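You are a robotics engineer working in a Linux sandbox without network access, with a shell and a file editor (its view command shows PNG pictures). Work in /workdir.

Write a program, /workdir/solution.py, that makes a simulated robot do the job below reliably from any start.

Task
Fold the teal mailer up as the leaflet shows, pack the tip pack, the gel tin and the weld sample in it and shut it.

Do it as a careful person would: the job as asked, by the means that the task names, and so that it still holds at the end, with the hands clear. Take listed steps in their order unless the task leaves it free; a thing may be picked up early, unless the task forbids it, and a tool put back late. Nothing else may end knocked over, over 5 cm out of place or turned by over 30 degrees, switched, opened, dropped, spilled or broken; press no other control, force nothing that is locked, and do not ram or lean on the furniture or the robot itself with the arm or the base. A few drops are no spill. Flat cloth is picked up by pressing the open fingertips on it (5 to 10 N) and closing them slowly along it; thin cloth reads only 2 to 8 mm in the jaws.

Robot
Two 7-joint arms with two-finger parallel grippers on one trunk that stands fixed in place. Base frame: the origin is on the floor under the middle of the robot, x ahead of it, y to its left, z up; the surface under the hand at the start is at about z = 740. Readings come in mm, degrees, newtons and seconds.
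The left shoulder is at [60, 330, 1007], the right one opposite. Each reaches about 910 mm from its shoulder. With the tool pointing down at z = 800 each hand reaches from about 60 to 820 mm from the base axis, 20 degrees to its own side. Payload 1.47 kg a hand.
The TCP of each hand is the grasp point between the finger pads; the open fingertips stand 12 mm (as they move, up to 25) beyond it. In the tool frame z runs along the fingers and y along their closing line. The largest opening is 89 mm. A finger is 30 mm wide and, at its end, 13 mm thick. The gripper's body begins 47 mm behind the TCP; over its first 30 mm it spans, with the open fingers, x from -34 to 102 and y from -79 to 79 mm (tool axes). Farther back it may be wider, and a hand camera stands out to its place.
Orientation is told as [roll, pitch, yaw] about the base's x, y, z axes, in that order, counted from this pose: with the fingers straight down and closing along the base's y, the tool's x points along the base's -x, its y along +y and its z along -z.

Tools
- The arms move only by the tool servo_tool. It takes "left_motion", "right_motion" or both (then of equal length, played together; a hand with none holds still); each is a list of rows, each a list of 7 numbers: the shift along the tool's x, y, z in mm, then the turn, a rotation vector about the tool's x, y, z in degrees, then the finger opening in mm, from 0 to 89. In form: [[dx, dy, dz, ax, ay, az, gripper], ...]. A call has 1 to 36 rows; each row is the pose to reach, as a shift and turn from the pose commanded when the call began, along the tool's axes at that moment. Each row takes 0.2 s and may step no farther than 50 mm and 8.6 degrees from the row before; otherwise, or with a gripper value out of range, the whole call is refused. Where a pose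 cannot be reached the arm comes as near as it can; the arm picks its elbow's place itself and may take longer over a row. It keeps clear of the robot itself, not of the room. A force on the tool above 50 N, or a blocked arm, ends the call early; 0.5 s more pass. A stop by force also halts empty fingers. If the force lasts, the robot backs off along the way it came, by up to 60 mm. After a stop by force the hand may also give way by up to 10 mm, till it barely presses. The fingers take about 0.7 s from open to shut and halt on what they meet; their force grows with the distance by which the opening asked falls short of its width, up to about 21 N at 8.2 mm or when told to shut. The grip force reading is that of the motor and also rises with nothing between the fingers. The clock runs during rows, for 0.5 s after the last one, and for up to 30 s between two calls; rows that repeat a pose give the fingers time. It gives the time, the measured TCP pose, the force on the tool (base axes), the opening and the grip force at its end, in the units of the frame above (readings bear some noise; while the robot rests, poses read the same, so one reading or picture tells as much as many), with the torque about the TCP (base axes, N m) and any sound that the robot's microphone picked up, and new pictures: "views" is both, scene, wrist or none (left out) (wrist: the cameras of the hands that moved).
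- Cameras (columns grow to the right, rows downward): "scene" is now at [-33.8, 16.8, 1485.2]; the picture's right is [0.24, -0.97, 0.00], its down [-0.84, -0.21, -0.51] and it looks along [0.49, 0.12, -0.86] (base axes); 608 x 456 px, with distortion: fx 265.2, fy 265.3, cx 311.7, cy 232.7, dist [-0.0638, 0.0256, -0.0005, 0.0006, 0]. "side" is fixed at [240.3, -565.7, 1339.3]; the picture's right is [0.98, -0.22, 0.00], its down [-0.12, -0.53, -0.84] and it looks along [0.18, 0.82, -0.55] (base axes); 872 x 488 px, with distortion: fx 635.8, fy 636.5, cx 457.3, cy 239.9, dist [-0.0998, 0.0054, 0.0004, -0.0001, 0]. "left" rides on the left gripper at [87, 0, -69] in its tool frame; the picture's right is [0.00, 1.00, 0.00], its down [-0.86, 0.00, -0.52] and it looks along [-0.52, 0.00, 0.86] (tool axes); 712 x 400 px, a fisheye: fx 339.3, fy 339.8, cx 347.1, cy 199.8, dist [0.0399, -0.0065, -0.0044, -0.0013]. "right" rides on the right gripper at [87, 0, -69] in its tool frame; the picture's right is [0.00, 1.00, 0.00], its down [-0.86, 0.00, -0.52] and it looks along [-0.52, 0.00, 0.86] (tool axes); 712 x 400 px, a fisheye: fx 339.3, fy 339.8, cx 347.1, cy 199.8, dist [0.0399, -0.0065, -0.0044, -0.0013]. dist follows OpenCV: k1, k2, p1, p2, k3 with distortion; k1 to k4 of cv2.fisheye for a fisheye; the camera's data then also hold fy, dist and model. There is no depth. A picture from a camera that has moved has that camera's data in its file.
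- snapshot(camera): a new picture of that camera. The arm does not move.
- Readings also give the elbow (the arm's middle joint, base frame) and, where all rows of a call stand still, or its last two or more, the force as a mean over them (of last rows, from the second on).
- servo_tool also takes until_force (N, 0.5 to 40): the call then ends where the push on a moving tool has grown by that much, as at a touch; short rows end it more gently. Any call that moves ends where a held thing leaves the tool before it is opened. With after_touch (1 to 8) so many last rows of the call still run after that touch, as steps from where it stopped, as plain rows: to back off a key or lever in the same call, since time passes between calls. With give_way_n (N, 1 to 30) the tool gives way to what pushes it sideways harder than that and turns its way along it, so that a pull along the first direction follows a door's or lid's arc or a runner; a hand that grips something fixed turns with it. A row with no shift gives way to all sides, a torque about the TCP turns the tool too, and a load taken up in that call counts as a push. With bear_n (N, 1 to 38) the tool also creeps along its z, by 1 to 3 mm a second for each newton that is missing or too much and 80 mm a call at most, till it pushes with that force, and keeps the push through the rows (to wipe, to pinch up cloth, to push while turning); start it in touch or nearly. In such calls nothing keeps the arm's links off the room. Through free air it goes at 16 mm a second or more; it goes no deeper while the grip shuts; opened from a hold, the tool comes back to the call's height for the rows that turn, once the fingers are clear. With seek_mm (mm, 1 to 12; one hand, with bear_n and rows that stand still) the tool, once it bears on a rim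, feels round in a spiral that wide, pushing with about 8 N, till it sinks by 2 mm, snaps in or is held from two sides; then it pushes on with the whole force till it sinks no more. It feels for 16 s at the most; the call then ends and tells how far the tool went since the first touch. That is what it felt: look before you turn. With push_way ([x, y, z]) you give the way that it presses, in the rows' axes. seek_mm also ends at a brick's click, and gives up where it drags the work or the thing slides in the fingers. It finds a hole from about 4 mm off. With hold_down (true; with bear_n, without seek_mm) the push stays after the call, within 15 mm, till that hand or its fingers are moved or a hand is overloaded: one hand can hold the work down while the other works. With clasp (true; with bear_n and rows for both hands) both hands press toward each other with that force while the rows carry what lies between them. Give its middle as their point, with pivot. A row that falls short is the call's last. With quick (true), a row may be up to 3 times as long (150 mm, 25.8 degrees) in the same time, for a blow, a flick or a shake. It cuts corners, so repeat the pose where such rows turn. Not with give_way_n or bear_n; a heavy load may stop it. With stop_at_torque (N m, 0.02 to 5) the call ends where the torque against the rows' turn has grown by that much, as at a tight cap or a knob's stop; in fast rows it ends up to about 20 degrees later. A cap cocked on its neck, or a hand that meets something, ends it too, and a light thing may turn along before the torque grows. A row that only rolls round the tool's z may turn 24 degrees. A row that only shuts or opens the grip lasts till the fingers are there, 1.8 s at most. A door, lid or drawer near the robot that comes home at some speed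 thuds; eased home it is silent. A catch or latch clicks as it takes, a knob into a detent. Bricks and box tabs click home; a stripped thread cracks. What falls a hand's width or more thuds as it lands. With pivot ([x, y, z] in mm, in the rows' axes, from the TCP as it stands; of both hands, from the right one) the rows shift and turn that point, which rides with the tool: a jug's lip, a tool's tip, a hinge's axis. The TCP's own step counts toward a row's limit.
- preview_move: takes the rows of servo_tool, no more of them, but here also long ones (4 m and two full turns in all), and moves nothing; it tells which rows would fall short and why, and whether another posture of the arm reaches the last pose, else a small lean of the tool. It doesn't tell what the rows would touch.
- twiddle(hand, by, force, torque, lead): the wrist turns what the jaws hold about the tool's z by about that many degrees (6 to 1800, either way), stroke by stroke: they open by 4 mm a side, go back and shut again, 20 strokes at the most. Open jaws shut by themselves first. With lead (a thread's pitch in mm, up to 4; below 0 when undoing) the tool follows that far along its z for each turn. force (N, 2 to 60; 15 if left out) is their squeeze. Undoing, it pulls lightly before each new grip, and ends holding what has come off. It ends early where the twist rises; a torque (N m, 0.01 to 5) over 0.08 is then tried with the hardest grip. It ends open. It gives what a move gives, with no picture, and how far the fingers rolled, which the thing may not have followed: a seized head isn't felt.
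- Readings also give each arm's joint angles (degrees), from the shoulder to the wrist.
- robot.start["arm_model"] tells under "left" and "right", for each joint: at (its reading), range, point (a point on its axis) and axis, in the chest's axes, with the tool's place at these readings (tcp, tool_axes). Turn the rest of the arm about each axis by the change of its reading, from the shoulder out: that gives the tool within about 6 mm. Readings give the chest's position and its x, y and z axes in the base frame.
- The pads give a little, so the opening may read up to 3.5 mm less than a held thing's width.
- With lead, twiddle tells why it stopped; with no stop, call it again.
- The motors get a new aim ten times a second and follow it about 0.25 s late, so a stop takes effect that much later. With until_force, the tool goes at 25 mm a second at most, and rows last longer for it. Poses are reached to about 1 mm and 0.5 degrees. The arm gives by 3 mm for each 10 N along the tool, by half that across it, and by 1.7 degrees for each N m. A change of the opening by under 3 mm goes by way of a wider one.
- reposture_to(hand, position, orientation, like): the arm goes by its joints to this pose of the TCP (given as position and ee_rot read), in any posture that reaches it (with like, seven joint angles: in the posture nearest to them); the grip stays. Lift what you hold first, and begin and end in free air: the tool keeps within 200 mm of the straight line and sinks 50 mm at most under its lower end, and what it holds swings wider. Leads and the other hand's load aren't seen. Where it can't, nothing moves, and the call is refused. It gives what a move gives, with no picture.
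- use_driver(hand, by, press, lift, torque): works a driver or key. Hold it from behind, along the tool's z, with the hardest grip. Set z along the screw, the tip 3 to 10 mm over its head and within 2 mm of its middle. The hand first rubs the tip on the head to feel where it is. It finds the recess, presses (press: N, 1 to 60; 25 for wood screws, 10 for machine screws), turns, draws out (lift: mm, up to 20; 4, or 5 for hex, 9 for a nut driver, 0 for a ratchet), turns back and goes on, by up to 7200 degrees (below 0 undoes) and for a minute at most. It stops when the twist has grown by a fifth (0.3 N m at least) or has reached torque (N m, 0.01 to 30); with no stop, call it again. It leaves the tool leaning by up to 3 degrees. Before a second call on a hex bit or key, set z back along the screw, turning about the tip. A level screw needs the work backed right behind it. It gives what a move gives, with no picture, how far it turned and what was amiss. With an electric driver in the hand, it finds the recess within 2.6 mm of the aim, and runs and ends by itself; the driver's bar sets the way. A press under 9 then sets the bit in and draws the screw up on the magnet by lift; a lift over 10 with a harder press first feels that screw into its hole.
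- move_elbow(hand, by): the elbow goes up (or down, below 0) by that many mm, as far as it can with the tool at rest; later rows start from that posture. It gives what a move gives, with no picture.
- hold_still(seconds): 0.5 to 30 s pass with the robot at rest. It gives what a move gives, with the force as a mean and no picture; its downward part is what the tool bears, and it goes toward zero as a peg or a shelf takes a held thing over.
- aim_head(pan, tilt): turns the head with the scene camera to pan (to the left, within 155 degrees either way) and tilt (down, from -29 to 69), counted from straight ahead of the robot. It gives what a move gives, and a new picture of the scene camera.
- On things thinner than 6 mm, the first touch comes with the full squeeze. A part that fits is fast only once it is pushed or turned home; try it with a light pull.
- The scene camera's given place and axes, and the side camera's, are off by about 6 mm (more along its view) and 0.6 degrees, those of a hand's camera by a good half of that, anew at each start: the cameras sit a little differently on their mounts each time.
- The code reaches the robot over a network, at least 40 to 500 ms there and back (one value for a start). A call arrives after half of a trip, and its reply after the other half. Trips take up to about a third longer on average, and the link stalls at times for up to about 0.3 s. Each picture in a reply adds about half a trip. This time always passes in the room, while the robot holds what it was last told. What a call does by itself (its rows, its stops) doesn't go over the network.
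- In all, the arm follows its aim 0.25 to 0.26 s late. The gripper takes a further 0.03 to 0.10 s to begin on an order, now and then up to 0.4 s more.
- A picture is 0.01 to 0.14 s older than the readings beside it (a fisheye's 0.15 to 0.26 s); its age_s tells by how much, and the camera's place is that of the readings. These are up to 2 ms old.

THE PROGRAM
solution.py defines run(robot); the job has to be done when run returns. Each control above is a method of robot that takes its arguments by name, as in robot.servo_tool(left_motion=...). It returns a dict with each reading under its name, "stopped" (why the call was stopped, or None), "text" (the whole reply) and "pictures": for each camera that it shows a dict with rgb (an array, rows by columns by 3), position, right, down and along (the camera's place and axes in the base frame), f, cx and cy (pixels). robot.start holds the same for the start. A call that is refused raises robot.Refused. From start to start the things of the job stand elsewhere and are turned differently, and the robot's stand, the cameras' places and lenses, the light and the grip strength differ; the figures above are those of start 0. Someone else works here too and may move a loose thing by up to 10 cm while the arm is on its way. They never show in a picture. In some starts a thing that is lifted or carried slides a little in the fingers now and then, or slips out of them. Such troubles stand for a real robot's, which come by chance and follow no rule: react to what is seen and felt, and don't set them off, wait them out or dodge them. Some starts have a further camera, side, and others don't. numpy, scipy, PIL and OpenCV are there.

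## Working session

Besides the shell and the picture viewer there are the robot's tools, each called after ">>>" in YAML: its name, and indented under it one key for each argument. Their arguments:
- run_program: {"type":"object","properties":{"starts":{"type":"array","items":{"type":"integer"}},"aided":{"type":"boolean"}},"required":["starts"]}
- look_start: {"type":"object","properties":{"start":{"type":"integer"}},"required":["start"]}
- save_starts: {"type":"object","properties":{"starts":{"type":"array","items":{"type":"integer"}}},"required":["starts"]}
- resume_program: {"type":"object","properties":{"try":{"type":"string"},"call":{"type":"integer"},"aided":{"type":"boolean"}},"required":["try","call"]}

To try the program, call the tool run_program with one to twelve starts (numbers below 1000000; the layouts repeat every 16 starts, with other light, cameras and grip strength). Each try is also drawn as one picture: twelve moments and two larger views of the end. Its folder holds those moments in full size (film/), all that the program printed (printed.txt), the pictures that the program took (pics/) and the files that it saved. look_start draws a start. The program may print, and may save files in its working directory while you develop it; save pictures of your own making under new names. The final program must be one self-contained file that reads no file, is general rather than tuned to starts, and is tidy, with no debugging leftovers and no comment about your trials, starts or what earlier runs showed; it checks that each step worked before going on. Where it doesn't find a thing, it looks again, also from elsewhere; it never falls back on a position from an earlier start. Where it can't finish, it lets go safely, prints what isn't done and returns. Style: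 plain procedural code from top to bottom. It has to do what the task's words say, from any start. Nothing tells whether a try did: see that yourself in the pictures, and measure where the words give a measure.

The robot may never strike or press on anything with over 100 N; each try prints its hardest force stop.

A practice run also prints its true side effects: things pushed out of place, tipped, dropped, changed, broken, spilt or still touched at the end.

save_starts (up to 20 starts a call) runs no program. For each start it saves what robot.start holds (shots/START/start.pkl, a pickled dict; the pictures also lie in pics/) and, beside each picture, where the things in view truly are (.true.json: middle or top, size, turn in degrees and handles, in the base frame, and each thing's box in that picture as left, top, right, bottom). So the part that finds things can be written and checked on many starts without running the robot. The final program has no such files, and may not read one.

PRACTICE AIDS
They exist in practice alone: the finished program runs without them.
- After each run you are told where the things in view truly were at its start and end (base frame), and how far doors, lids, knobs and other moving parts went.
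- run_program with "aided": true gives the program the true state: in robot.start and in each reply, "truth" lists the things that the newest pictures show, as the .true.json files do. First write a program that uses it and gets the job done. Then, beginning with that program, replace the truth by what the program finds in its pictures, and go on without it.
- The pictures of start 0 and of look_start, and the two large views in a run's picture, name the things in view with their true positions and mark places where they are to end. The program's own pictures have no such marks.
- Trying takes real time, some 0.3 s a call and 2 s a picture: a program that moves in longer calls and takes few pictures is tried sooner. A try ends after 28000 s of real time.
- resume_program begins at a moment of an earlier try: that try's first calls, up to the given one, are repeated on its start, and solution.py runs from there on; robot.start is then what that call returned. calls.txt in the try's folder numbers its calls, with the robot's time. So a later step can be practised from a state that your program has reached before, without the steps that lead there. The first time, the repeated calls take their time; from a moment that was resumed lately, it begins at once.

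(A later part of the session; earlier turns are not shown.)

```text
truly, parts that move: teal mailer back wall turns from 90 (shut) to 0 (open) degrees: -0 at the start, -0 to 146.9 on the way, 91.3 at the end; teal mailer front wall turns from 90 (shut) to 0 (open) degrees: 0 at the start, 0 to 153.7 on the way, 89 at the end; teal mailer left outer wall turns from 90 (shut) to 0 (open) degrees: -0 at the start, -0.1 to 90.5 on the way, 89.7 at the end; teal mailer left back ear turns from 90 (shut) to 0 (open) degrees: 0 at the start, -24.9 to 143.1 on the way, 89.5 at the end; teal mailer right back ear turns from 90 (shut) to 0 (open) degrees: 0 at the start, -24.9 to 147.1 on the way, 89.5 at the end; teal mailer right outer wall turns from 90 (shut) to 0 (open) degrees: -0 at the start, -0.1 to 90.5 on the way, 89.6 at the end; teal mailer lid turns from 90 (shut) to 0 (open) degrees: -0 at the start, -2.4 to 91.3 on the way, 91.3 at the end; teal mailer left front ear turns from 90 (shut) to 0 (open) degrees: -0 at the start, -54.2 to 155.2 on the way, 89.5 at the end
The mailer is folded, packed and shut.

start 116: the program ran to its end; ended at 1166 s after 666 calls; force stops 0; side effects: none; picture: runs/067_start116/film.png
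truly, at the start (base frame, mm): teal mailer middle [413.0, 117.0, 741.0], turned -61.0 degrees; tip pack middle [434.0, -178.0, 748.0], turned 100.0 degrees; teal mailer inside top [416.0, 119.0, 743.0], turned -61.0 degrees; gel tin middle [403.0, -300.0, 749.0], turned -118.0 degrees; weld sample middle [608.0, -246.0, 749.0], turned -131.0 degrees; teal mailer back wall middle [483.0, 157.0, 741.0], turned to -0.0 degrees (shut 90.0, open 0.0); teal mailer right back ear middle [537.0, 58.0, 741.0], turned to 0.0 degrees (shut 90.0, open 0.0); teal mailer front wall middle [343.0, 78.0, 741.0], turned to 0.0 degrees (shut 90.0, open 0.0); teal mailer right outer wall middle [473.0, 10.0, 741.0], turned to -0.0 degrees (shut 90.0, open 0.0); teal mailer lid middle [552.0, 196.0, 741.0], turned to -0.0 degrees (shut 90.0, open 0.0); teal mailer left back ear middle [426.0, 254.0, 741.0], turned to 0.0 degrees (shut 90.0, open 0.0); teal mailer left outer wall middle [353.0, 224.0, 741.0], turned to -0.0 degrees (shut 90.0, open 0.0); teal mailer right wall top middle [489.0, -18.0, 741.0], turned to -0.0 degrees (shut 90.0, open 0.0); teal mailer right front ear middle [399.0, -20.0, 741.0], turned to -0.0 degrees (shut 90.0, open 0.0); teal mailer right lid wing middle [603.0, 106.0, 741.0], turned to 0.0 degrees (shut 90.0, open 0.0); teal mailer left front ear middle [289.0, 176.0, 741.0], turned to -0.0 degrees (shut 90.0, open 0.0)
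truly, at the end (base frame, mm): teal mailer middle [384.0, 218.0, 741.0], turned -115.0 degrees; tip pack middle [399.0, 257.0, 751.0], turned 155.0 degrees; teal mailer inside top [387.0, 216.0, 743.0], turned -115.0 degrees; gel tin middle [403.0, -300.0, 749.0], turned -118.0 degrees; weld sample middle [608.0, -246.0, 749.0], turned -131.0 degrees; practice torch middle [417.0, 520.0, 801.0], turned -90.0 degrees; teal mailer left lid wing middle [478.0, 288.0, 850.0], turned to 0.1 degrees (shut 90.0, open 0.0); teal mailer tuck flap middle [435.0, 195.0, 924.0], turned to 1.0 degrees (shut 90.0, open 0.0); teal mailer left wall top middle [421.0, 300.0, 800.0], turned to 81.9 degrees (shut 90.0, open 0.0); teal mailer left front ear middle [395.0, 312.0, 769.0], turned to 89.5 degrees (shut 90.0, open 0.0); teal mailer left outer wall middle [423.0, 303.0, 771.0], turned to 89.6 degrees (shut 90.0, open 0.0); teal mailer left inner wall middle [420.0, 297.0, 772.0], turned to 97.3 degrees (shut 90.0, open 0.0); teal mailer lid middle [435.0, 195.0, 849.0], turned to 4.7 degrees (shut 90.0, open 0.0); teal mailer left back ear middle [450.0, 287.0, 771.0], turned to 89.4 degrees (shut 90.0, open 0.0); teal mailer right lid wing middle [392.0, 101.0, 850.0], turned to 0.3 degrees (shut 90.0, open 0.0); teal mailer front wall middle [337.0, 239.0, 770.0], turned to 90.6 degrees (shut 90.0, open 0.0)
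truly, parts that move: teal mailer back wall turns from 90 (shut) to 0 (open) degrees: -0 at the start, -0 to 146.5 on the way, 85.2 at the end; teal mailer right back ear turns from 90 (shut) to 0 (open) degrees: 0 at the start, -24.1 to 143 on the way, 89.4 at the end; teal mailer front wall turns from 90 (shut) to 0 (open) degrees: 0 at the start, 0 to 158.7 on the way, 90.6 at the end; teal mailer right outer wall turns from 90 (shut) to 0 (open) degrees: -0 at the start, -0.1 to 90.5 on the way, 89.5 at the end; teal mailer lid turns from 90 (shut) to 0 (open) degrees: -0 at the start, -0.1 to 14.6 on the way, 4.7 at the end; teal mailer left back ear turns from 90 (shut) to 0 (open) degrees: 0 at the start, -24.1 to 145.4 on the way, 89.4 at the end; teal mailer left outer wall turns from 90 (shut) to 0 (open) degrees: -0 at the start, -0.1 to 90.5 on the way, 89.6 at the end; teal mailer right wall top turns from 90 (shut) to 0 (open) degrees: -0 at the start, -0.5 to 95.8 on the way, 87 at the end
Trouble with packing the gel tin: the gel tin has moved.
Trouble with packing the gel tin: the gel tin has moved.
Trouble with packing the gel tin: the gel tin has moved.
Trouble with packing the gel tin: the gel tin has moved.
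Not done: packing the gel tin, and whatever comes after it.

start 117: the program ran to its end; ended at 1379 s after 727 calls; force stops 0; side effects: none; picture: runs/067_start117/film.png
truly, at the start (base frame, mm): teal mailer middle [478.0, 233.0, 741.0], turned -108.0 degrees; tip pack middle [380.0, -85.0, 748.0], turned 45.0 degrees; teal mailer inside top [482.0, 232.0, 743.0], turned -108.0 degrees; gel tin middle [481.0, -25.0, 749.0], turned -89.0 degrees; weld sample middle [571.0, -96.0, 749.0], turned -123.0 degrees; teal mailer right inner wall middle [419.0, 56.0, 741.0], turned to -0.0 degrees (shut 90.0, open 0.0); teal mailer front wall middle [402.0, 258.0, 741.0], turned to 0.0 degrees (shut 90.0, open 0.0); teal mailer right wall top middle [429.0, 86.0, 741.0], turned to -0.0 degrees (shut 90.0, open 0.0); teal mailer right front ear middle [367.0, 152.0, 741.0], turned to -0.0 degrees (shut 90.0, open 0.0); teal mailer right outer wall middle [439.0, 117.0, 741.0], turned to -0.0 degrees (shut 90.0, open 0.0); teal mailer left front ear middle [438.0, 365.0, 741.0], turned to -0.0 degrees (shut 90.0, open 0.0); teal mailer right back ear middle [517.0, 101.0, 741.0], turned to 0.0 degrees (shut 90.0, open 0.0); teal mailer back wall middle [554.0, 207.0, 741.0], turned to -0.0 degrees (shut 90.0, open 0.0); teal mailer left outer wall middle [517.0, 349.0, 741.0], turned to -0.0 degrees (shut 90.0, open 0.0); teal mailer right lid wing middle [597.0, 85.0, 741.0], turned to 0.0 degrees (shut 90.0, open 0.0); teal mailer left wall top middle [527.0, 380.0, 741.0], turned to -0.0 degrees (shut 90.0, open 0.0)
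truly, at the end (base frame, mm): teal mailer middle [424.0, 245.0, 741.0], turned -105.0 degrees; tip pack middle [438.0, 287.0, 751.0], turned 163.0 degrees; teal mailer inside top [428.0, 244.0, 743.0], turned -105.0 degrees; gel tin middle [415.0, 204.0, 752.0], turned -70.0 degrees; weld sample middle [426.0, 245.0, 752.0], turned -17.0 degrees; teal mailer left wall top middle [448.0, 332.0, 800.0], turned to 81.5 degrees (shut 90.0, open 0.0); teal mailer left front ear middle [419.0, 340.0, 770.0], turned to 89.4 degrees (shut 90.0, open 0.0); practice torch middle [466.0, 670.0, 801.0], turned -90.0 degrees; teal mailer left lid wing middle [447.0, 323.0, 776.0], turned to 90.2 degrees (shut 90.0, open 0.0); teal mailer left outer wall middle [449.0, 335.0, 771.0], turned to 89.6 degrees (shut 90.0, open 0.0); teal mailer left inner wall middle [447.0, 328.0, 772.0], turned to 97.7 degrees (shut 90.0, open 0.0); teal mailer left back ear middle [475.0, 324.0, 769.0], turned to 89.5 degrees (shut 90.0, open 0.0); teal mailer lid middle [424.0, 245.0, 797.0], turned to 91.3 degrees (shut 90.0, open 0.0); teal mailer front wall middle [373.0, 259.0, 770.0], turned to 86.7 degrees (shut 90.0, open 0.0); teal mailer tuck flap middle [377.0, 258.0, 769.0], turned to 88.2 degrees (shut 90.0, open 0.0); teal mailer back wall middle [473.0, 231.0, 771.0], turned to 91.3 degrees (shut 90.0, open 0.0)
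truly, parts that move: teal mailer right inner wall turns from 90 (shut) to 0 (open) degrees: -0 at the start, -7.3 to 114 on the way, 94.6 at the end; teal mailer front wall turns from 90 (shut) to 0 (open) degrees: 0 at the start, 0 to 149.5 on the way, 86.7 at the end; teal mailer right wall top turns from 90 (shut) to 0 (open) degrees: -0 at the start, -0.5 to 95.6 on the way, 84.7 at the end; teal mailer right front ear turns from 90 (shut) to 0 (open) degrees: -0 at the start, -38.2 to 151 on the way, 89.4 at the end; teal mailer right outer wall turns from 90 (shut) to 0 (open) degrees: -0 at the start, -0.1 to 90.5 on the way, 89.5 at the end; teal mailer left front ear turns from 90 (shut) to 0 (open) degrees: -0 at the start, -38.2 to 152.4 on the way, 89.4 at the end; teal mailer right back ear turns from 90 (shut) to 0 (open) degrees: 0 at the start, -25.2 to 145.4 on the way, 89.5 at the end; teal mailer back wall turns from 90 (shut) to 0 (open) degrees: -0 at the start, -0 to 147 on the way, 91.3 at the end
The mailer is folded, packed and shut.

start 119: the program ran to its end; ended at 1497 s after 842 calls; force stops 0; side effects: none; picture: runs/067_start119/film.png
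truly, at the start (base frame, mm): teal mailer middle [548.0, 218.0, 741.0], turned 52.0 degrees; tip pack middle [649.0, -29.0, 748.0], turned -74.0 degrees; teal mailer inside top [545.0, 220.0, 743.0], turned 52.0 degrees; gel tin middle [398.0, -109.0, 749.0], turned -41.0 degrees; weld sample middle [563.0, -55.0, 749.0], turned -126.0 degrees; teal mailer left back ear middle [416.0, 179.0, 741.0], turned to 0.0 degrees (shut 90.0, open 0.0); teal mailer left lid wing middle [359.0, 236.0, 741.0], turned to 0.0 degrees (shut 90.0, open 0.0); teal mailer back wall middle [485.0, 268.0, 741.0], turned to -0.0 degrees (shut 90.0, open 0.0); teal mailer left outer wall middle [472.0, 122.0, 741.0], turned to -0.0 degrees (shut 90.0, open 0.0); teal mailer left wall top middle [452.0, 96.0, 741.0], turned to -0.0 degrees (shut 90.0, open 0.0); teal mailer lid middle [423.0, 317.0, 741.0], turned to -0.0 degrees (shut 90.0, open 0.0); teal mailer left inner wall middle [432.0, 72.0, 741.0], turned to -0.0 degrees (shut 90.0, open 0.0); teal mailer tuck flap middle [364.0, 364.0, 741.0], turned to -0.0 degrees (shut 90.0, open 0.0); teal mailer left front ear middle [540.0, 81.0, 741.0], turned to -0.0 degrees (shut 90.0, open 0.0); teal mailer front wall middle [611.0, 168.0, 741.0], turned to 0.0 degrees (shut 90.0, open 0.0); teal mailer right back ear middle [556.0, 355.0, 741.0], turned to 0.0 degrees (shut 90.0, open 0.0)
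truly, at the end (base frame, mm): teal mailer middle [423.0, 245.0, 741.0], turned -106.0 degrees; tip pack middle [439.0, 286.0, 751.0], turned -17.0 degrees; teal mailer inside top [426.0, 244.0, 743.0], turned -106.0 degrees; gel tin middle [414.0, 204.0, 752.0], turned 19.0 degrees; weld sample middle [427.0, 245.0, 752.0], turned -17.0 degrees; teal mailer left wall top middle [448.0, 331.0, 800.0], turned to 82.5 degrees (shut 90.0, open 0.0); teal mailer left front ear middle [418.0, 340.0, 771.0], turned to 89.4 degrees (shut 90.0, open 0.0); practice torch middle [466.0, 670.0, 801.0], turned -90.0 degrees; teal mailer left lid wing middle [447.0, 323.0, 776.0], turned to 90.8 degrees (shut 90.0, open 0.0); teal mailer left outer wall middle [449.0, 335.0, 771.0], turned to 89.6 degrees (shut 90.0, open 0.0); teal mailer left inner wall middle [447.0, 328.0, 772.0], turned to 96.7 degrees (shut 90.0, open 0.0); teal mailer left back ear middle [475.0, 323.0, 769.0], turned to 89.5 degrees (shut 90.0, open 0.0); teal mailer lid middle [423.0, 245.0, 797.0], turned to 91.3 degrees (shut 90.0, open 0.0); teal mailer front wall middle [371.0, 260.0, 770.0], turned to 84.3 degrees (shut 90.0, open 0.0); teal mailer tuck flap middle [376.0, 259.0, 769.0], turned to 88.1 degrees (shut 90.0, open 0.0); teal mailer back wall middle [471.0, 230.0, 771.0], turned to 91.3 degrees (shut 90.0, open 0.0)
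truly, parts that move: teal mailer left back ear turns from 90 (shut) to 0 (open) degrees: 0 at the start, -22.4 to 146.3 on the way, 89.5 at the end; teal mailer left lid wing turns from 90 (shut) to 0 (open) degrees: 0 at the start, 0 to 160.2 on the way, 90.8 at the end; teal mailer back wall turns from 90 (shut) to 0 (open) degrees: -0 at the start, -0.1 to 146 on the way, 91.3 at the end; teal mailer left outer wall turns from 90 (shut) to 0 (open) degrees: -0 at the start, -0.1 to 90.5 on the way, 89.6 at the end; teal mailer left wall top turns from 90 (shut) to 0 (open) degrees: -0 at the start, -0.8 to 91 on the way, 82.5 at the end; teal mailer lid turns from 90 (shut) to 0 (open) degrees: -0 at the start, -2.9 to 91.3 on the way, 91.3 at the end; teal mailer left inner wall turns from 90 (shut) to 0 (open) degrees: -0 at the start, -4.6 to 118.2 on the way, 96.7 at the end; teal mailer tuck flap turns from 90 (shut) to 0 (open) degrees: -0 at the start, -0.1 to 118.3 on the way, 88.1 at the end
The mailer is folded, packed and shut.

start 120: the program ran to its end; ended at 1393 s after 734 calls; force stops 0; side effects: none; picture: runs/067_start120/film.png
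truly, at the start (base frame, mm): teal mailer middle [325.0, 281.0, 741.0], turned -91.0 degrees; tip pack middle [623.0, 97.0, 748.0], turned 41.0 degrees; teal mailer inside top [329.0, 281.0, 743.0], turned -91.0 degrees; gel tin middle [642.0, -60.0, 749.0], turned -180.0 degrees; weld sample middle [447.0, -34.0, 749.0], turned -133.0 degrees; teal mailer left lid wing middle [486.0, 382.0, 741.0], turned to 0.0 degrees (shut 90.0, open 0.0); teal mailer lid middle [484.0, 279.0, 741.0], turned to -0.0 degrees (shut 90.0, open 0.0); teal mailer left back ear middle [405.0, 392.0, 741.0], turned to 0.0 degrees (shut 90.0, open 0.0); teal mailer back wall middle [405.0, 280.0, 741.0], turned to -0.0 degrees (shut 90.0, open 0.0); teal mailer tuck flap middle [559.0, 278.0, 741.0], turned to -0.0 degrees (shut 90.0, open 0.0); teal mailer left outer wall middle [326.0, 403.0, 741.0], turned to -0.0 degrees (shut 90.0, open 0.0); teal mailer left wall top middle [327.0, 435.0, 741.0], turned to -0.0 degrees (shut 90.0, open 0.0); teal mailer right lid wing middle [483.0, 176.0, 741.0], turned to 0.0 degrees (shut 90.0, open 0.0); teal mailer right back ear middle [403.0, 167.0, 741.0], turned to 0.0 degrees (shut 90.0, open 0.0); teal mailer left inner wall middle [327.0, 467.0, 741.0], turned to -0.0 degrees (shut 90.0, open 0.0); teal mailer left front ear middle [247.0, 394.0, 741.0], turned to -0.0 degrees (shut 90.0, open 0.0)
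truly, at the end (base frame, mm): teal mailer middle [376.0, 279.0, 741.0], turned -106.0 degrees; tip pack middle [386.0, 322.0, 751.0], turned 162.0 degrees; teal mailer inside top [380.0, 278.0, 743.0], turned -106.0 degrees; gel tin middle [365.0, 240.0, 752.0], turned -112.0 degrees; weld sample middle [378.0, 281.0, 752.0], turned -17.0 degrees; teal mailer left wall top middle [401.0, 366.0, 800.0], turned to 77.1 degrees (shut 90.0, open 0.0); teal mailer left lid wing middle [399.0, 358.0, 776.0], turned to 91.5 degrees (shut 90.0, open 0.0); teal mailer left inner wall middle [400.0, 363.0, 773.0], turned to 102.0 degrees (shut 90.0, open 0.0); teal mailer left outer wall middle [402.0, 369.0, 771.0], turned to 89.7 degrees (shut 90.0, open 0.0); teal mailer left front ear middle [372.0, 374.0, 770.0], turned to 89.5 degrees (shut 90.0, open 0.0); teal mailer left back ear middle [428.0, 359.0, 769.0], turned to 89.5 degrees (shut 90.0, open 0.0); practice torch middle [417.0, 670.0, 801.0], turned -90.0 degrees; teal mailer lid middle [377.0, 279.0, 797.0], turned to 91.3 degrees (shut 90.0, open 0.0); teal mailer front wall middle [326.0, 294.0, 770.0], turned to 88.5 degrees (shut 90.0, open 0.0); teal mailer tuck flap middle [329.0, 293.0, 769.0], turned to 88.2 degrees (shut 90.0, open 0.0); teal mailer back wall middle [425.0, 266.0, 771.0], turned to 91.3 degrees (shut 90.0, open 0.0)
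truly, parts that move: teal mailer left lid wing turns from 90 (shut) to 0 (open) degrees: 0 at the start, 0 to 160.6 on the way, 91.5 at the end; teal mailer lid turns from 90 (shut) to 0 (open) degrees: -0 at the start, -3 to 91.3 on the way, 91.3 at the end; teal mailer left back ear turns from 90 (shut) to 0 (open) degrees: 0 at the start, -21.2 to 143.7 on the way, 89.5 at the end; teal mailer back wall turns from 90 (shut) to 0 (open) degrees: -0 at the start, -0 to 145.5 on the way, 91.3 at the end; teal mailer tuck flap turns from 90 (shut) to 0 (open) degrees: -0 at the start, -1.8 to 117.1 on the way, 88.2 at the end; teal mailer left outer wall turns from 90 (shut) to 0 (open) degrees: -0 at the start, -0.1 to 90.5 on the way, 89.7 at the end; teal mailer left wall top turns from 90 (shut) to 0 (open) degrees: -0 at the start, -2.2 to 87.2 on the way, 77.1 at the end; teal mailer right lid wing turns from 90 (shut) to 0 (open) degrees: 0 at the start, 0 to 161.4 on the way, 91.9 at the end
The mailer is folded, packed and shut.

start 121: the program ran to its end; ended at 1494 s after 830 calls; force stops 0; side effects: none; picture: runs/067_start121/film.png
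truly, at the start (base frame, mm): teal mailer middle [339.0, 279.0, 741.0], turned -72.0 degrees; tip pack middle [280.0, -48.0, 748.0], turned 10.0 degrees; teal mailer inside top [343.0, 280.0, 743.0], turned -72.0 degrees; gel tin middle [336.0, -122.0, 749.0], turned -141.0 degrees; weld sample middle [524.0, -73.0, 749.0], turned -49.0 degrees; teal mailer back wall middle [416.0, 304.0, 741.0], turned to -0.0 degrees (shut 90.0, open 0.0); teal mailer lid middle [491.0, 328.0, 741.0], turned to -0.0 degrees (shut 90.0, open 0.0); teal mailer left back ear middle [379.0, 410.0, 741.0], turned to 0.0 degrees (shut 90.0, open 0.0); teal mailer left lid wing middle [459.0, 426.0, 741.0], turned to 0.0 degrees (shut 90.0, open 0.0); teal mailer right back ear middle [449.0, 196.0, 741.0], turned to 0.0 degrees (shut 90.0, open 0.0); teal mailer right lid wing middle [523.0, 230.0, 741.0], turned to 0.0 degrees (shut 90.0, open 0.0); teal mailer tuck flap middle [562.0, 352.0, 741.0], turned to -0.0 degrees (shut 90.0, open 0.0); teal mailer left outer wall middle [301.0, 395.0, 741.0], turned to -0.0 degrees (shut 90.0, open 0.0); teal mailer right outer wall middle [377.0, 162.0, 741.0], turned to -0.0 degrees (shut 90.0, open 0.0); teal mailer right inner wall middle [397.0, 102.0, 741.0], turned to -0.0 degrees (shut 90.0, open 0.0); teal mailer left wall top middle [291.0, 426.0, 741.0], turned to -0.0 degrees (shut 90.0, open 0.0)
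truly, at the end (base frame, mm): teal mailer middle [371.0, 237.0, 741.0], turned -109.0 degrees; tip pack middle [386.0, 278.0, 751.0], turned -20.0 degrees; teal mailer inside top [374.0, 236.0, 743.0], turned -109.0 degrees; gel tin middle [359.0, 198.0, 752.0], turned -83.0 degrees; weld sample middle [370.0, 239.0, 752.0], turned -19.0 degrees; teal mailer left wall top middle [401.0, 322.0, 800.0], turned to 74.6 degrees (shut 90.0, open 0.0); teal mailer left front ear middle [371.0, 333.0, 771.0], turned to 89.4 degrees (shut 90.0, open 0.0); practice torch middle [367.0, 670.0, 801.0], turned -90.0 degrees; teal mailer left outer wall middle [402.0, 325.0, 771.0], turned to 89.7 degrees (shut 90.0, open 0.0); teal mailer left lid wing middle [399.0, 314.0, 776.0], turned to 92.2 degrees (shut 90.0, open 0.0); teal mailer left inner wall middle [399.0, 319.0, 773.0], turned to 104.4 degrees (shut 90.0, open 0.0); teal mailer left back ear middle [427.0, 313.0, 769.0], turned to 89.5 degrees (shut 90.0, open 0.0); teal mailer lid middle [371.0, 237.0, 797.0], turned to 91.3 degrees (shut 90.0, open 0.0); teal mailer front wall middle [320.0, 255.0, 770.0], turned to 85.4 degrees (shut 90.0, open 0.0); teal mailer tuck flap middle [324.0, 254.0, 769.0], turned to 88.1 degrees (shut 90.0, open 0.0); teal mailer back wall middle [419.0, 220.0, 771.0], turned to 91.3 degrees (shut 90.0, open 0.0)
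truly, parts that move: teal mailer back wall turns from 90 (shut) to 0 (open) degrees: -0 at the start, -0 to 145.8 on the way, 91.3 at the end; teal mailer lid turns from 90 (shut) to 0 (open) degrees: -0 at the start, -3 to 91.3 on the way, 91.3 at the end; teal mailer left back ear turns from 90 (shut) to 0 (open) degrees: 0 at the start, -21.8 to 143.5 on the way, 89.5 at the end; teal mailer left lid wing turns from 90 (shut) to 0 (open) degrees: 0 at the start, 0 to 163.3 on the way, 92.2 at the end; teal mailer right back ear turns from 90 (shut) to 0 (open) degrees: 0 at the start, -21.8 to 143.9 on the way, 89.5 at the end; teal mailer right lid wing turns from 90 (shut) to 0 (open) degrees: 0 at the start, 0 to 162.5 on the way, 92 at the end; teal mailer tuck flap turns from 90 (shut) to 0 (open) degrees: -0 at the start, -0.9 to 116 on the way, 88.1 at the end; teal mailer left outer wall turns from 90 (shut) to 0 (open) degrees: -0 at the start, -0.1 to 90.5 on the way, 89.7 at the end
Trouble with packing the tip pack: the tip pack has moved.
Trouble with packing the weld sample: the weld sample is not in the fingers.
The mailer is folded, packed and shut.

start 123: the program ran to its end; ended at 1325 s after 769 calls; force stops 0; side effects: none; picture: runs/067_start123/film.png
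truly, at the start (base frame, mm): teal mailer middle [367.0, 165.0, 741.0], turned -90.0 degrees; tip pack middle [251.0, -191.0, 748.0], turned -174.0 degrees; teal mailer inside top [371.0, 165.0, 743.0], turned -90.0 degrees; gel tin middle [353.0, -122.0, 749.0], turned 15.0 degrees; weld sample middle [273.0, -77.0, 749.0], turned -141.0 degrees; teal mailer back wall middle [447.0, 165.0, 741.0], turned to -0.0 degrees (shut 90.0, open 0.0); teal mailer lid middle [526.0, 166.0, 741.0], turned to -0.0 degrees (shut 90.0, open 0.0); teal mailer left back ear middle [445.0, 278.0, 741.0], turned to 0.0 degrees (shut 90.0, open 0.0); teal mailer right back ear middle [446.0, 53.0, 741.0], turned to 0.0 degrees (shut 90.0, open 0.0); teal mailer right inner wall middle [367.0, -21.0, 741.0], turned to -0.0 degrees (shut 90.0, open 0.0); teal mailer left outer wall middle [366.0, 287.0, 741.0], turned to -0.0 degrees (shut 90.0, open 0.0); teal mailer left lid wing middle [526.0, 269.0, 741.0], turned to 0.0 degrees (shut 90.0, open 0.0); teal mailer front wall middle [286.0, 165.0, 741.0], turned to 0.0 degrees (shut 90.0, open 0.0); teal mailer right outer wall middle [367.0, 42.0, 741.0], turned to -0.0 degrees (shut 90.0, open 0.0); teal mailer right wall top middle [367.0, 10.0, 741.0], turned to -0.0 degrees (shut 90.0, open 0.0); teal mailer right lid wing middle [527.0, 63.0, 741.0], turned to 0.0 degrees (shut 90.0, open 0.0)
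truly, at the end (base frame, mm): teal mailer middle [378.0, 253.0, 741.0], turned -107.0 degrees; tip pack middle [392.0, 294.0, 751.0], turned 162.0 degrees; teal mailer inside top [382.0, 251.0, 743.0], turned -107.0 degrees; gel tin middle [370.0, 213.0, 752.0], turned 70.0 degrees; weld sample middle [384.0, 254.0, 752.0], turned -18.0 degrees; teal mailer left wall top middle [404.0, 339.0, 800.0], turned to 77.9 degrees (shut 90.0, open 0.0); practice torch middle [366.0, 620.0, 801.0], turned -90.0 degrees; teal mailer left front ear middle [374.0, 348.0, 771.0], turned to 89.4 degrees (shut 90.0, open 0.0); teal mailer left lid wing middle [403.0, 331.0, 776.0], turned to 90.4 degrees (shut 90.0, open 0.0); teal mailer left outer wall middle [405.0, 342.0, 771.0], turned to 89.6 degrees (shut 90.0, open 0.0); teal mailer left inner wall middle [403.0, 335.0, 773.0], turned to 101.2 degrees (shut 90.0, open 0.0); teal mailer left back ear middle [431.0, 330.0, 769.0], turned to 89.5 degrees (shut 90.0, open 0.0); teal mailer lid middle [378.0, 252.0, 797.0], turned to 91.3 degrees (shut 90.0, open 0.0); teal mailer front wall middle [326.0, 268.0, 770.0], turned to 85.5 degrees (shut 90.0, open 0.0); teal mailer tuck flap middle [331.0, 267.0, 769.0], turned to 88.1 degrees (shut 90.0, open 0.0); teal mailer back wall middle [426.0, 238.0, 771.0], turned to 91.3 degrees (shut 90.0, open 0.0)
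truly, parts that move: teal mailer back wall turns from 90 (shut) to 0 (open) degrees: -0 at the start, -0 to 146.8 on the way, 91.3 at the end; teal mailer lid turns from 90 (shut) to 0 (open) degrees: -0 at the start, -0.3 to 91.3 on the way, 91.3 at the end; teal mailer left back ear turns from 90 (shut) to 0 (open) degrees: 0 at the start, -24.5 to 144.3 on the way, 89.5 at the end; teal mailer right back ear turns from 90 (shut) to 0 (open) degrees: 0 at the start, -24.5 to 141.5 on the way, 89.5 at the end; teal mailer right inner wall turns from 90 (shut) to 0 (open) degrees: -0 at the start, -5 to 118 on the way, 97.8 at the end; teal mailer left outer wall turns from 90 (shut) to 0 (open) degrees: -0 at the start, -0.1 to 90.5 on the way, 89.6 at the end; teal mailer left lid wing turns from 90 (shut) to 0 (open) degrees: 0 at the start, 0 to 160.3 on the way, 90.4 at the end; teal mailer front wall turns from 90 (shut) to 0 (open) degrees: 0 at the start, 0 to 147.9 on the way, 85.5 at the end
Trouble with packing the gel tin: the gel tin has moved.
The mailer is folded, packed and shut.

start 124: the program ran to its end; ended at 1780 s after 846 calls; force stops 0; side effects: none; picture: runs/067_start124/film.png
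truly, at the start (base frame, mm): teal mailer middle [402.0, 185.0, 741.0], turned -52.0 degrees; tip pack middle [287.0, -97.0, 748.0], turned -6.0 degrees; teal mailer inside top [405.0, 187.0, 743.0], turned -52.0 degrees; gel tin middle [444.0, -77.0, 749.0], turned -74.0 degrees; weld sample middle [545.0, -191.0, 749.0], turned 178.0 degrees; teal mailer back wall middle [465.0, 235.0, 741.0], turned to -0.0 degrees (shut 90.0, open 0.0); teal mailer lid middle [527.0, 284.0, 741.0], turned to -0.0 degrees (shut 90.0, open 0.0); teal mailer left back ear middle [394.0, 322.0, 741.0], turned to 0.0 degrees (shut 90.0, open 0.0); teal mailer left lid wing middle [463.0, 365.0, 741.0], turned to 0.0 degrees (shut 90.0, open 0.0); teal mailer right back ear middle [533.0, 146.0, 741.0], turned to 0.0 degrees (shut 90.0, open 0.0); teal mailer tuck flap middle [586.0, 330.0, 741.0], turned to -0.0 degrees (shut 90.0, open 0.0); teal mailer left outer wall middle [326.0, 281.0, 741.0], turned to -0.0 degrees (shut 90.0, open 0.0); teal mailer right lid wing middle [591.0, 203.0, 741.0], turned to 0.0 degrees (shut 90.0, open 0.0); teal mailer left wall top middle [306.0, 306.0, 741.0], turned to -0.0 degrees (shut 90.0, open 0.0); teal mailer right outer wall middle [478.0, 89.0, 741.0], turned to -0.0 degrees (shut 90.0, open 0.0); teal mailer front wall middle [339.0, 135.0, 741.0], turned to 0.0 degrees (shut 90.0, open 0.0)
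truly, at the end (base frame, mm): teal mailer middle [373.0, 242.0, 741.0], turned -111.0 degrees; tip pack middle [393.0, 281.0, 751.0], turned -22.0 degrees; teal mailer inside top [376.0, 241.0, 743.0], turned -111.0 degrees; gel tin middle [359.0, 202.0, 752.0], turned -17.0 degrees; weld sample middle [376.0, 245.0, 752.0], turned 159.0 degrees; practice torch middle [367.0, 620.0, 801.0], turned -90.0 degrees; teal mailer left wall top middle [404.0, 327.0, 800.0], turned to 78.8 degrees (shut 90.0, open 0.0); teal mailer left front ear middle [375.0, 338.0, 771.0], turned to 89.4 degrees (shut 90.0, open 0.0); teal mailer left lid wing middle [402.0, 318.0, 776.0], turned to 92.2 degrees (shut 90.0, open 0.0); teal mailer left outer wall middle [405.0, 330.0, 771.0], turned to 89.6 degrees (shut 90.0, open 0.0); teal mailer left inner wall middle [403.0, 323.0, 773.0], turned to 100.3 degrees (shut 90.0, open 0.0); teal mailer left back ear middle [431.0, 317.0, 769.0], turned to 89.5 degrees (shut 90.0, open 0.0); teal mailer lid middle [373.0, 242.0, 797.0], turned to 91.3 degrees (shut 90.0, open 0.0); teal mailer front wall middle [322.0, 261.0, 770.0], turned to 85.0 degrees (shut 90.0, open 0.0); teal mailer tuck flap middle [327.0, 260.0, 769.0], turned to 88.1 degrees (shut 90.0, open 0.0); teal mailer back wall middle [420.0, 225.0, 771.0], turned to 91.3 degrees (shut 90.0, open 0.0)
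truly, parts that move: teal mailer back wall turns from 90 (shut) to 0 (open) degrees: -0 at the start, -0 to 146.7 on the way, 91.3 at the end; teal mailer lid turns from 90 (shut) to 0 (open) degrees: -0 at the start, -3.5 to 91.3 on the way, 91.3 at the end; teal mailer left back ear turns from 90 (shut) to 0 (open) degrees: 0 at the start, -24.3 to 144.9 on the way, 89.5 at the end; teal mailer left lid wing turns from 90 (shut) to 0 (open) degrees: 0 at the start, 0 to 161.2 on the way, 92.2 at the end; teal mailer right back ear turns from 90 (shut) to 0 (open) degrees: 0 at the start, -24.3 to 146.4 on the way, 89.5 at the end; teal mailer tuck flap turns from 90 (shut) to 0 (open) degrees: -0 at the start, -0.9 to 115.9 on the way, 88.1 at the end; teal mailer left outer wall turns from 90 (shut) to 0 (open) degrees: -0 at the start, -0.1 to 90.8 on the way, 89.6 at the end; teal mailer right lid wing turns from 90 (shut) to 0 (open) degrees: 0 at the start, 0 to 161.1 on the way, 92 at the end
Trouble with packing the tip pack: the tip pack is not in the fingers.
Trouble with packing the tip pack: the tip pack has moved.
Trouble with packing the weld sample: the weld sample is not in the fingers.
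The mailer is folded, packed and shut.

start 125: the program ran to its end; ended at 1642 s after 812 calls; force stops 0; side effects: none; picture: runs/067_start125/film.png
truly, at the start (base frame, mm): teal mailer middle [322.0, 253.0, 741.0], turned -81.0 degrees; tip pack middle [559.0, -61.0, 748.0], turned 146.0 degrees; teal mailer inside top [326.0, 253.0, 743.0], turned -81.0 degrees; gel tin middle [412.0, -13.0, 749.0], turned 152.0 degrees; weld sample middle [265.0, -24.0, 749.0], turned -129.0 degrees; teal mailer left lid wing middle [463.0, 380.0, 741.0], turned to 0.0 degrees (shut 90.0, open 0.0); teal mailer left back ear middle [382.0, 376.0, 741.0], turned to 0.0 degrees (shut 90.0, open 0.0); practice torch middle [366.0, 670.0, 801.0], turned -90.0 degrees; teal mailer left inner wall middle [292.0, 437.0, 741.0], turned to -0.0 degrees (shut 90.0, open 0.0); teal mailer left wall top middle [297.0, 406.0, 741.0], turned to -0.0 degrees (shut 90.0, open 0.0); teal mailer lid middle [479.0, 278.0, 741.0], turned to -0.0 degrees (shut 90.0, open 0.0); teal mailer left outer wall middle [302.0, 374.0, 741.0], turned to -0.0 degrees (shut 90.0, open 0.0); teal mailer right inner wall middle [351.0, 69.0, 741.0], turned to -0.0 degrees (shut 90.0, open 0.0); teal mailer tuck flap middle [553.0, 290.0, 741.0], turned to -0.0 degrees (shut 90.0, open 0.0); teal mailer back wall middle [401.0, 266.0, 741.0], turned to -0.0 degrees (shut 90.0, open 0.0); teal mailer right wall top middle [346.0, 100.0, 741.0], turned to -0.0 degrees (shut 90.0, open 0.0)
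truly, at the end (base frame, mm): teal mailer middle [373.0, 256.0, 741.0], turned -109.0 degrees; tip pack middle [392.0, 295.0, 751.0], turned 160.0 degrees; teal mailer inside top [377.0, 255.0, 743.0], turned -109.0 degrees; gel tin middle [362.0, 217.0, 752.0], turned -154.0 degrees; weld sample middle [374.0, 257.0, 752.0], turned -21.0 degrees; teal mailer left wall top middle [403.0, 341.0, 800.0], turned to 79.6 degrees (shut 90.0, open 0.0); teal mailer left front ear middle [373.0, 351.0, 770.0], turned to 89.4 degrees (shut 90.0, open 0.0); teal mailer left lid wing middle [401.0, 333.0, 776.0], turned to 91.7 degrees (shut 90.0, open 0.0); teal mailer left outer wall middle [404.0, 344.0, 771.0], turned to 89.6 degrees (shut 90.0, open 0.0); teal mailer left inner wall middle [401.0, 338.0, 773.0], turned to 99.6 degrees (shut 90.0, open 0.0); practice torch middle [366.0, 670.0, 801.0], turned -90.0 degrees; teal mailer left back ear middle [429.0, 332.0, 769.0], turned to 89.5 degrees (shut 90.0, open 0.0); teal mailer lid middle [373.0, 256.0, 797.0], turned to 91.3 degrees (shut 90.0, open 0.0); teal mailer front wall middle [323.0, 274.0, 770.0], turned to 86.2 degrees (shut 90.0, open 0.0); teal mailer tuck flap middle [327.0, 272.0, 769.0], turned to 88.1 degrees (shut 90.0, open 0.0); teal mailer back wall middle [421.0, 239.0, 771.0], turned to 91.3 degrees (shut 90.0, open 0.0)
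truly, parts that move: teal mailer left lid wing turns from 90 (shut) to 0 (open) degrees: 0 at the start, 0 to 160.7 on the way, 91.7 at the end; teal mailer left back ear turns from 90 (shut) to 0 (open) degrees: 0 at the start, -24.2 to 144.9 on the way, 89.5 at the end; teal mailer left inner wall turns from 90 (shut) to 0 (open) degrees: -0 at the start, -4.7 to 117.3 on the way, 99.6 at the end; teal mailer left wall top turns from 90 (shut) to 0 (open) degrees: -0 at the start, -0.1 to 92 on the way, 79.6 at the end; teal mailer lid turns from 90 (shut) to 0 (open) degrees: -0 at the start, -2.2 to 91.3 on the way, 91.3 at the end; teal mailer left outer wall turns from 90 (shut) to 0 (open) degrees: -0 at the start, -0.1 to 90.5 on the way, 89.6 at the end; teal mailer right inner wall turns from 90 (shut) to 0 (open) degrees: -0 at the start, -6.5 to 115.7 on the way, 98.7 at the end; teal mailer tuck flap turns from 90 (shut) to 0 (open) degrees: -0 at the start, -0.8 to 115.7 on the way, 88.1 at the end
Trouble with packing the tip pack: the tip pack is not in the fingers.
Trouble with packing the gel tin: the gel tin is not in the fingers.
The mailer is folded, packed and shut.

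start 126: the program ran to its end; ended at 1476 s after 763 calls; force stops 0; side effects: none; picture: runs/067_start126/film.png
truly, at the start (base frame, mm): teal mailer middle [436.0, 188.0, 741.0], turned -71.0 degrees; tip pack middle [380.0, -166.0, 748.0], turned -162.0 degrees; teal mailer inside top [439.0, 189.0, 743.0], turned -71.0 degrees; gel tin middle [392.0, -34.0, 749.0], turned -1.0 degrees; weld sample middle [536.0, -146.0, 749.0], turned -135.0 degrees; teal mailer back wall middle [512.0, 214.0, 741.0], turned to -0.0 degrees (shut 90.0, open 0.0); teal mailer lid middle [586.0, 240.0, 741.0], turned to -0.0 degrees (shut 90.0, open 0.0); teal mailer left back ear middle [473.0, 320.0, 741.0], turned to 0.0 degrees (shut 90.0, open 0.0); teal mailer right back ear middle [547.0, 107.0, 741.0], turned to 0.0 degrees (shut 90.0, open 0.0); teal mailer left outer wall middle [395.0, 303.0, 741.0], turned to -0.0 degrees (shut 90.0, open 0.0); teal mailer right outer wall middle [476.0, 72.0, 741.0], turned to -0.0 degrees (shut 90.0, open 0.0); teal mailer front wall middle [360.0, 161.0, 741.0], turned to 0.0 degrees (shut 90.0, open 0.0); teal mailer left lid wing middle [553.0, 337.0, 741.0], turned to 0.0 degrees (shut 90.0, open 0.0); teal mailer right lid wing middle [620.0, 143.0, 741.0], turned to 0.0 degrees (shut 90.0, open 0.0); teal mailer left wall top middle [385.0, 334.0, 741.0], turned to -0.0 degrees (shut 90.0, open 0.0); teal mailer right wall top middle [486.0, 41.0, 741.0], turned to -0.0 degrees (shut 90.0, open 0.0)
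truly, at the end (base frame, mm): teal mailer middle [384.0, 256.0, 741.0], turned -111.0 degrees; tip pack middle [403.0, 297.0, 751.0], turned -22.0 degrees; teal mailer inside top [388.0, 255.0, 743.0], turned -111.0 degrees; gel tin middle [370.0, 218.0, 752.0], turned 44.0 degrees; weld sample middle [384.0, 258.0, 752.0], turned -22.0 degrees; practice torch middle [416.0, 620.0, 801.0], turned -90.0 degrees; teal mailer left wall top middle [416.0, 340.0, 800.0], turned to 76.7 degrees (shut 90.0, open 0.0); teal mailer left front ear middle [387.0, 351.0, 770.0], turned to 89.4 degrees (shut 90.0, open 0.0); teal mailer left lid wing middle [414.0, 332.0, 776.0], turned to 90.6 degrees (shut 90.0, open 0.0); teal mailer left outer wall middle [417.0, 344.0, 771.0], turned to 89.7 degrees (shut 90.0, open 0.0); teal mailer left inner wall middle [414.0, 337.0, 773.0], turned to 102.4 degrees (shut 90.0, open 0.0); teal mailer left back ear middle [442.0, 330.0, 769.0], turned to 89.5 degrees (shut 90.0, open 0.0); teal mailer lid middle [384.0, 256.0, 797.0], turned to 91.3 degrees (shut 90.0, open 0.0); teal mailer front wall middle [335.0, 274.0, 770.0], turned to 87.5 degrees (shut 90.0, open 0.0); teal mailer tuck flap middle [338.0, 273.0, 769.0], turned to 88.2 degrees (shut 90.0, open 0.0); teal mailer back wall middle [432.0, 238.0, 771.0], turned to 91.3 degrees (shut 90.0, open 0.0)
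truly, parts that move: teal mailer back wall turns from 90 (shut) to 0 (open) degrees: -0 at the start, -0 to 145.7 on the way, 91.3 at the end; teal mailer lid turns from 90 (shut) to 0 (open) degrees: -0 at the start, -3 to 91.3 on the way, 91.3 at the end; teal mailer left back ear turns from 90 (shut) to 0 (open) degrees: 0 at the start, -21.6 to 143 on the way, 89.5 at the end; teal mailer right back ear turns from 90 (shut) to 0 (open) degrees: 0 at the start, -21.6 to 146.1 on the way, 89.5 at the end; teal mailer left outer wall turns from 90 (shut) to 0 (open) degrees: -0 at the start, -0 to 90.4 on the way, 89.7 at the end; teal mailer right outer wall turns from 90 (shut) to 0 (open) degrees: -0 at the start, -0.1 to 90.5 on the way, 89.6 at the end; teal mailer front wall turns from 90 (shut) to 0 (open) degrees: 0 at the start, 0 to 154.3 on the way, 87.5 at the end; teal mailer left lid wing turns from 90 (shut) to 0 (open) degrees: 0 at the start, 0 to 160.1 on the way, 90.6 at the end
Trouble with packing the tip pack: the tip pack is not in the fingers.
The mailer is folded, packed and shut.
```

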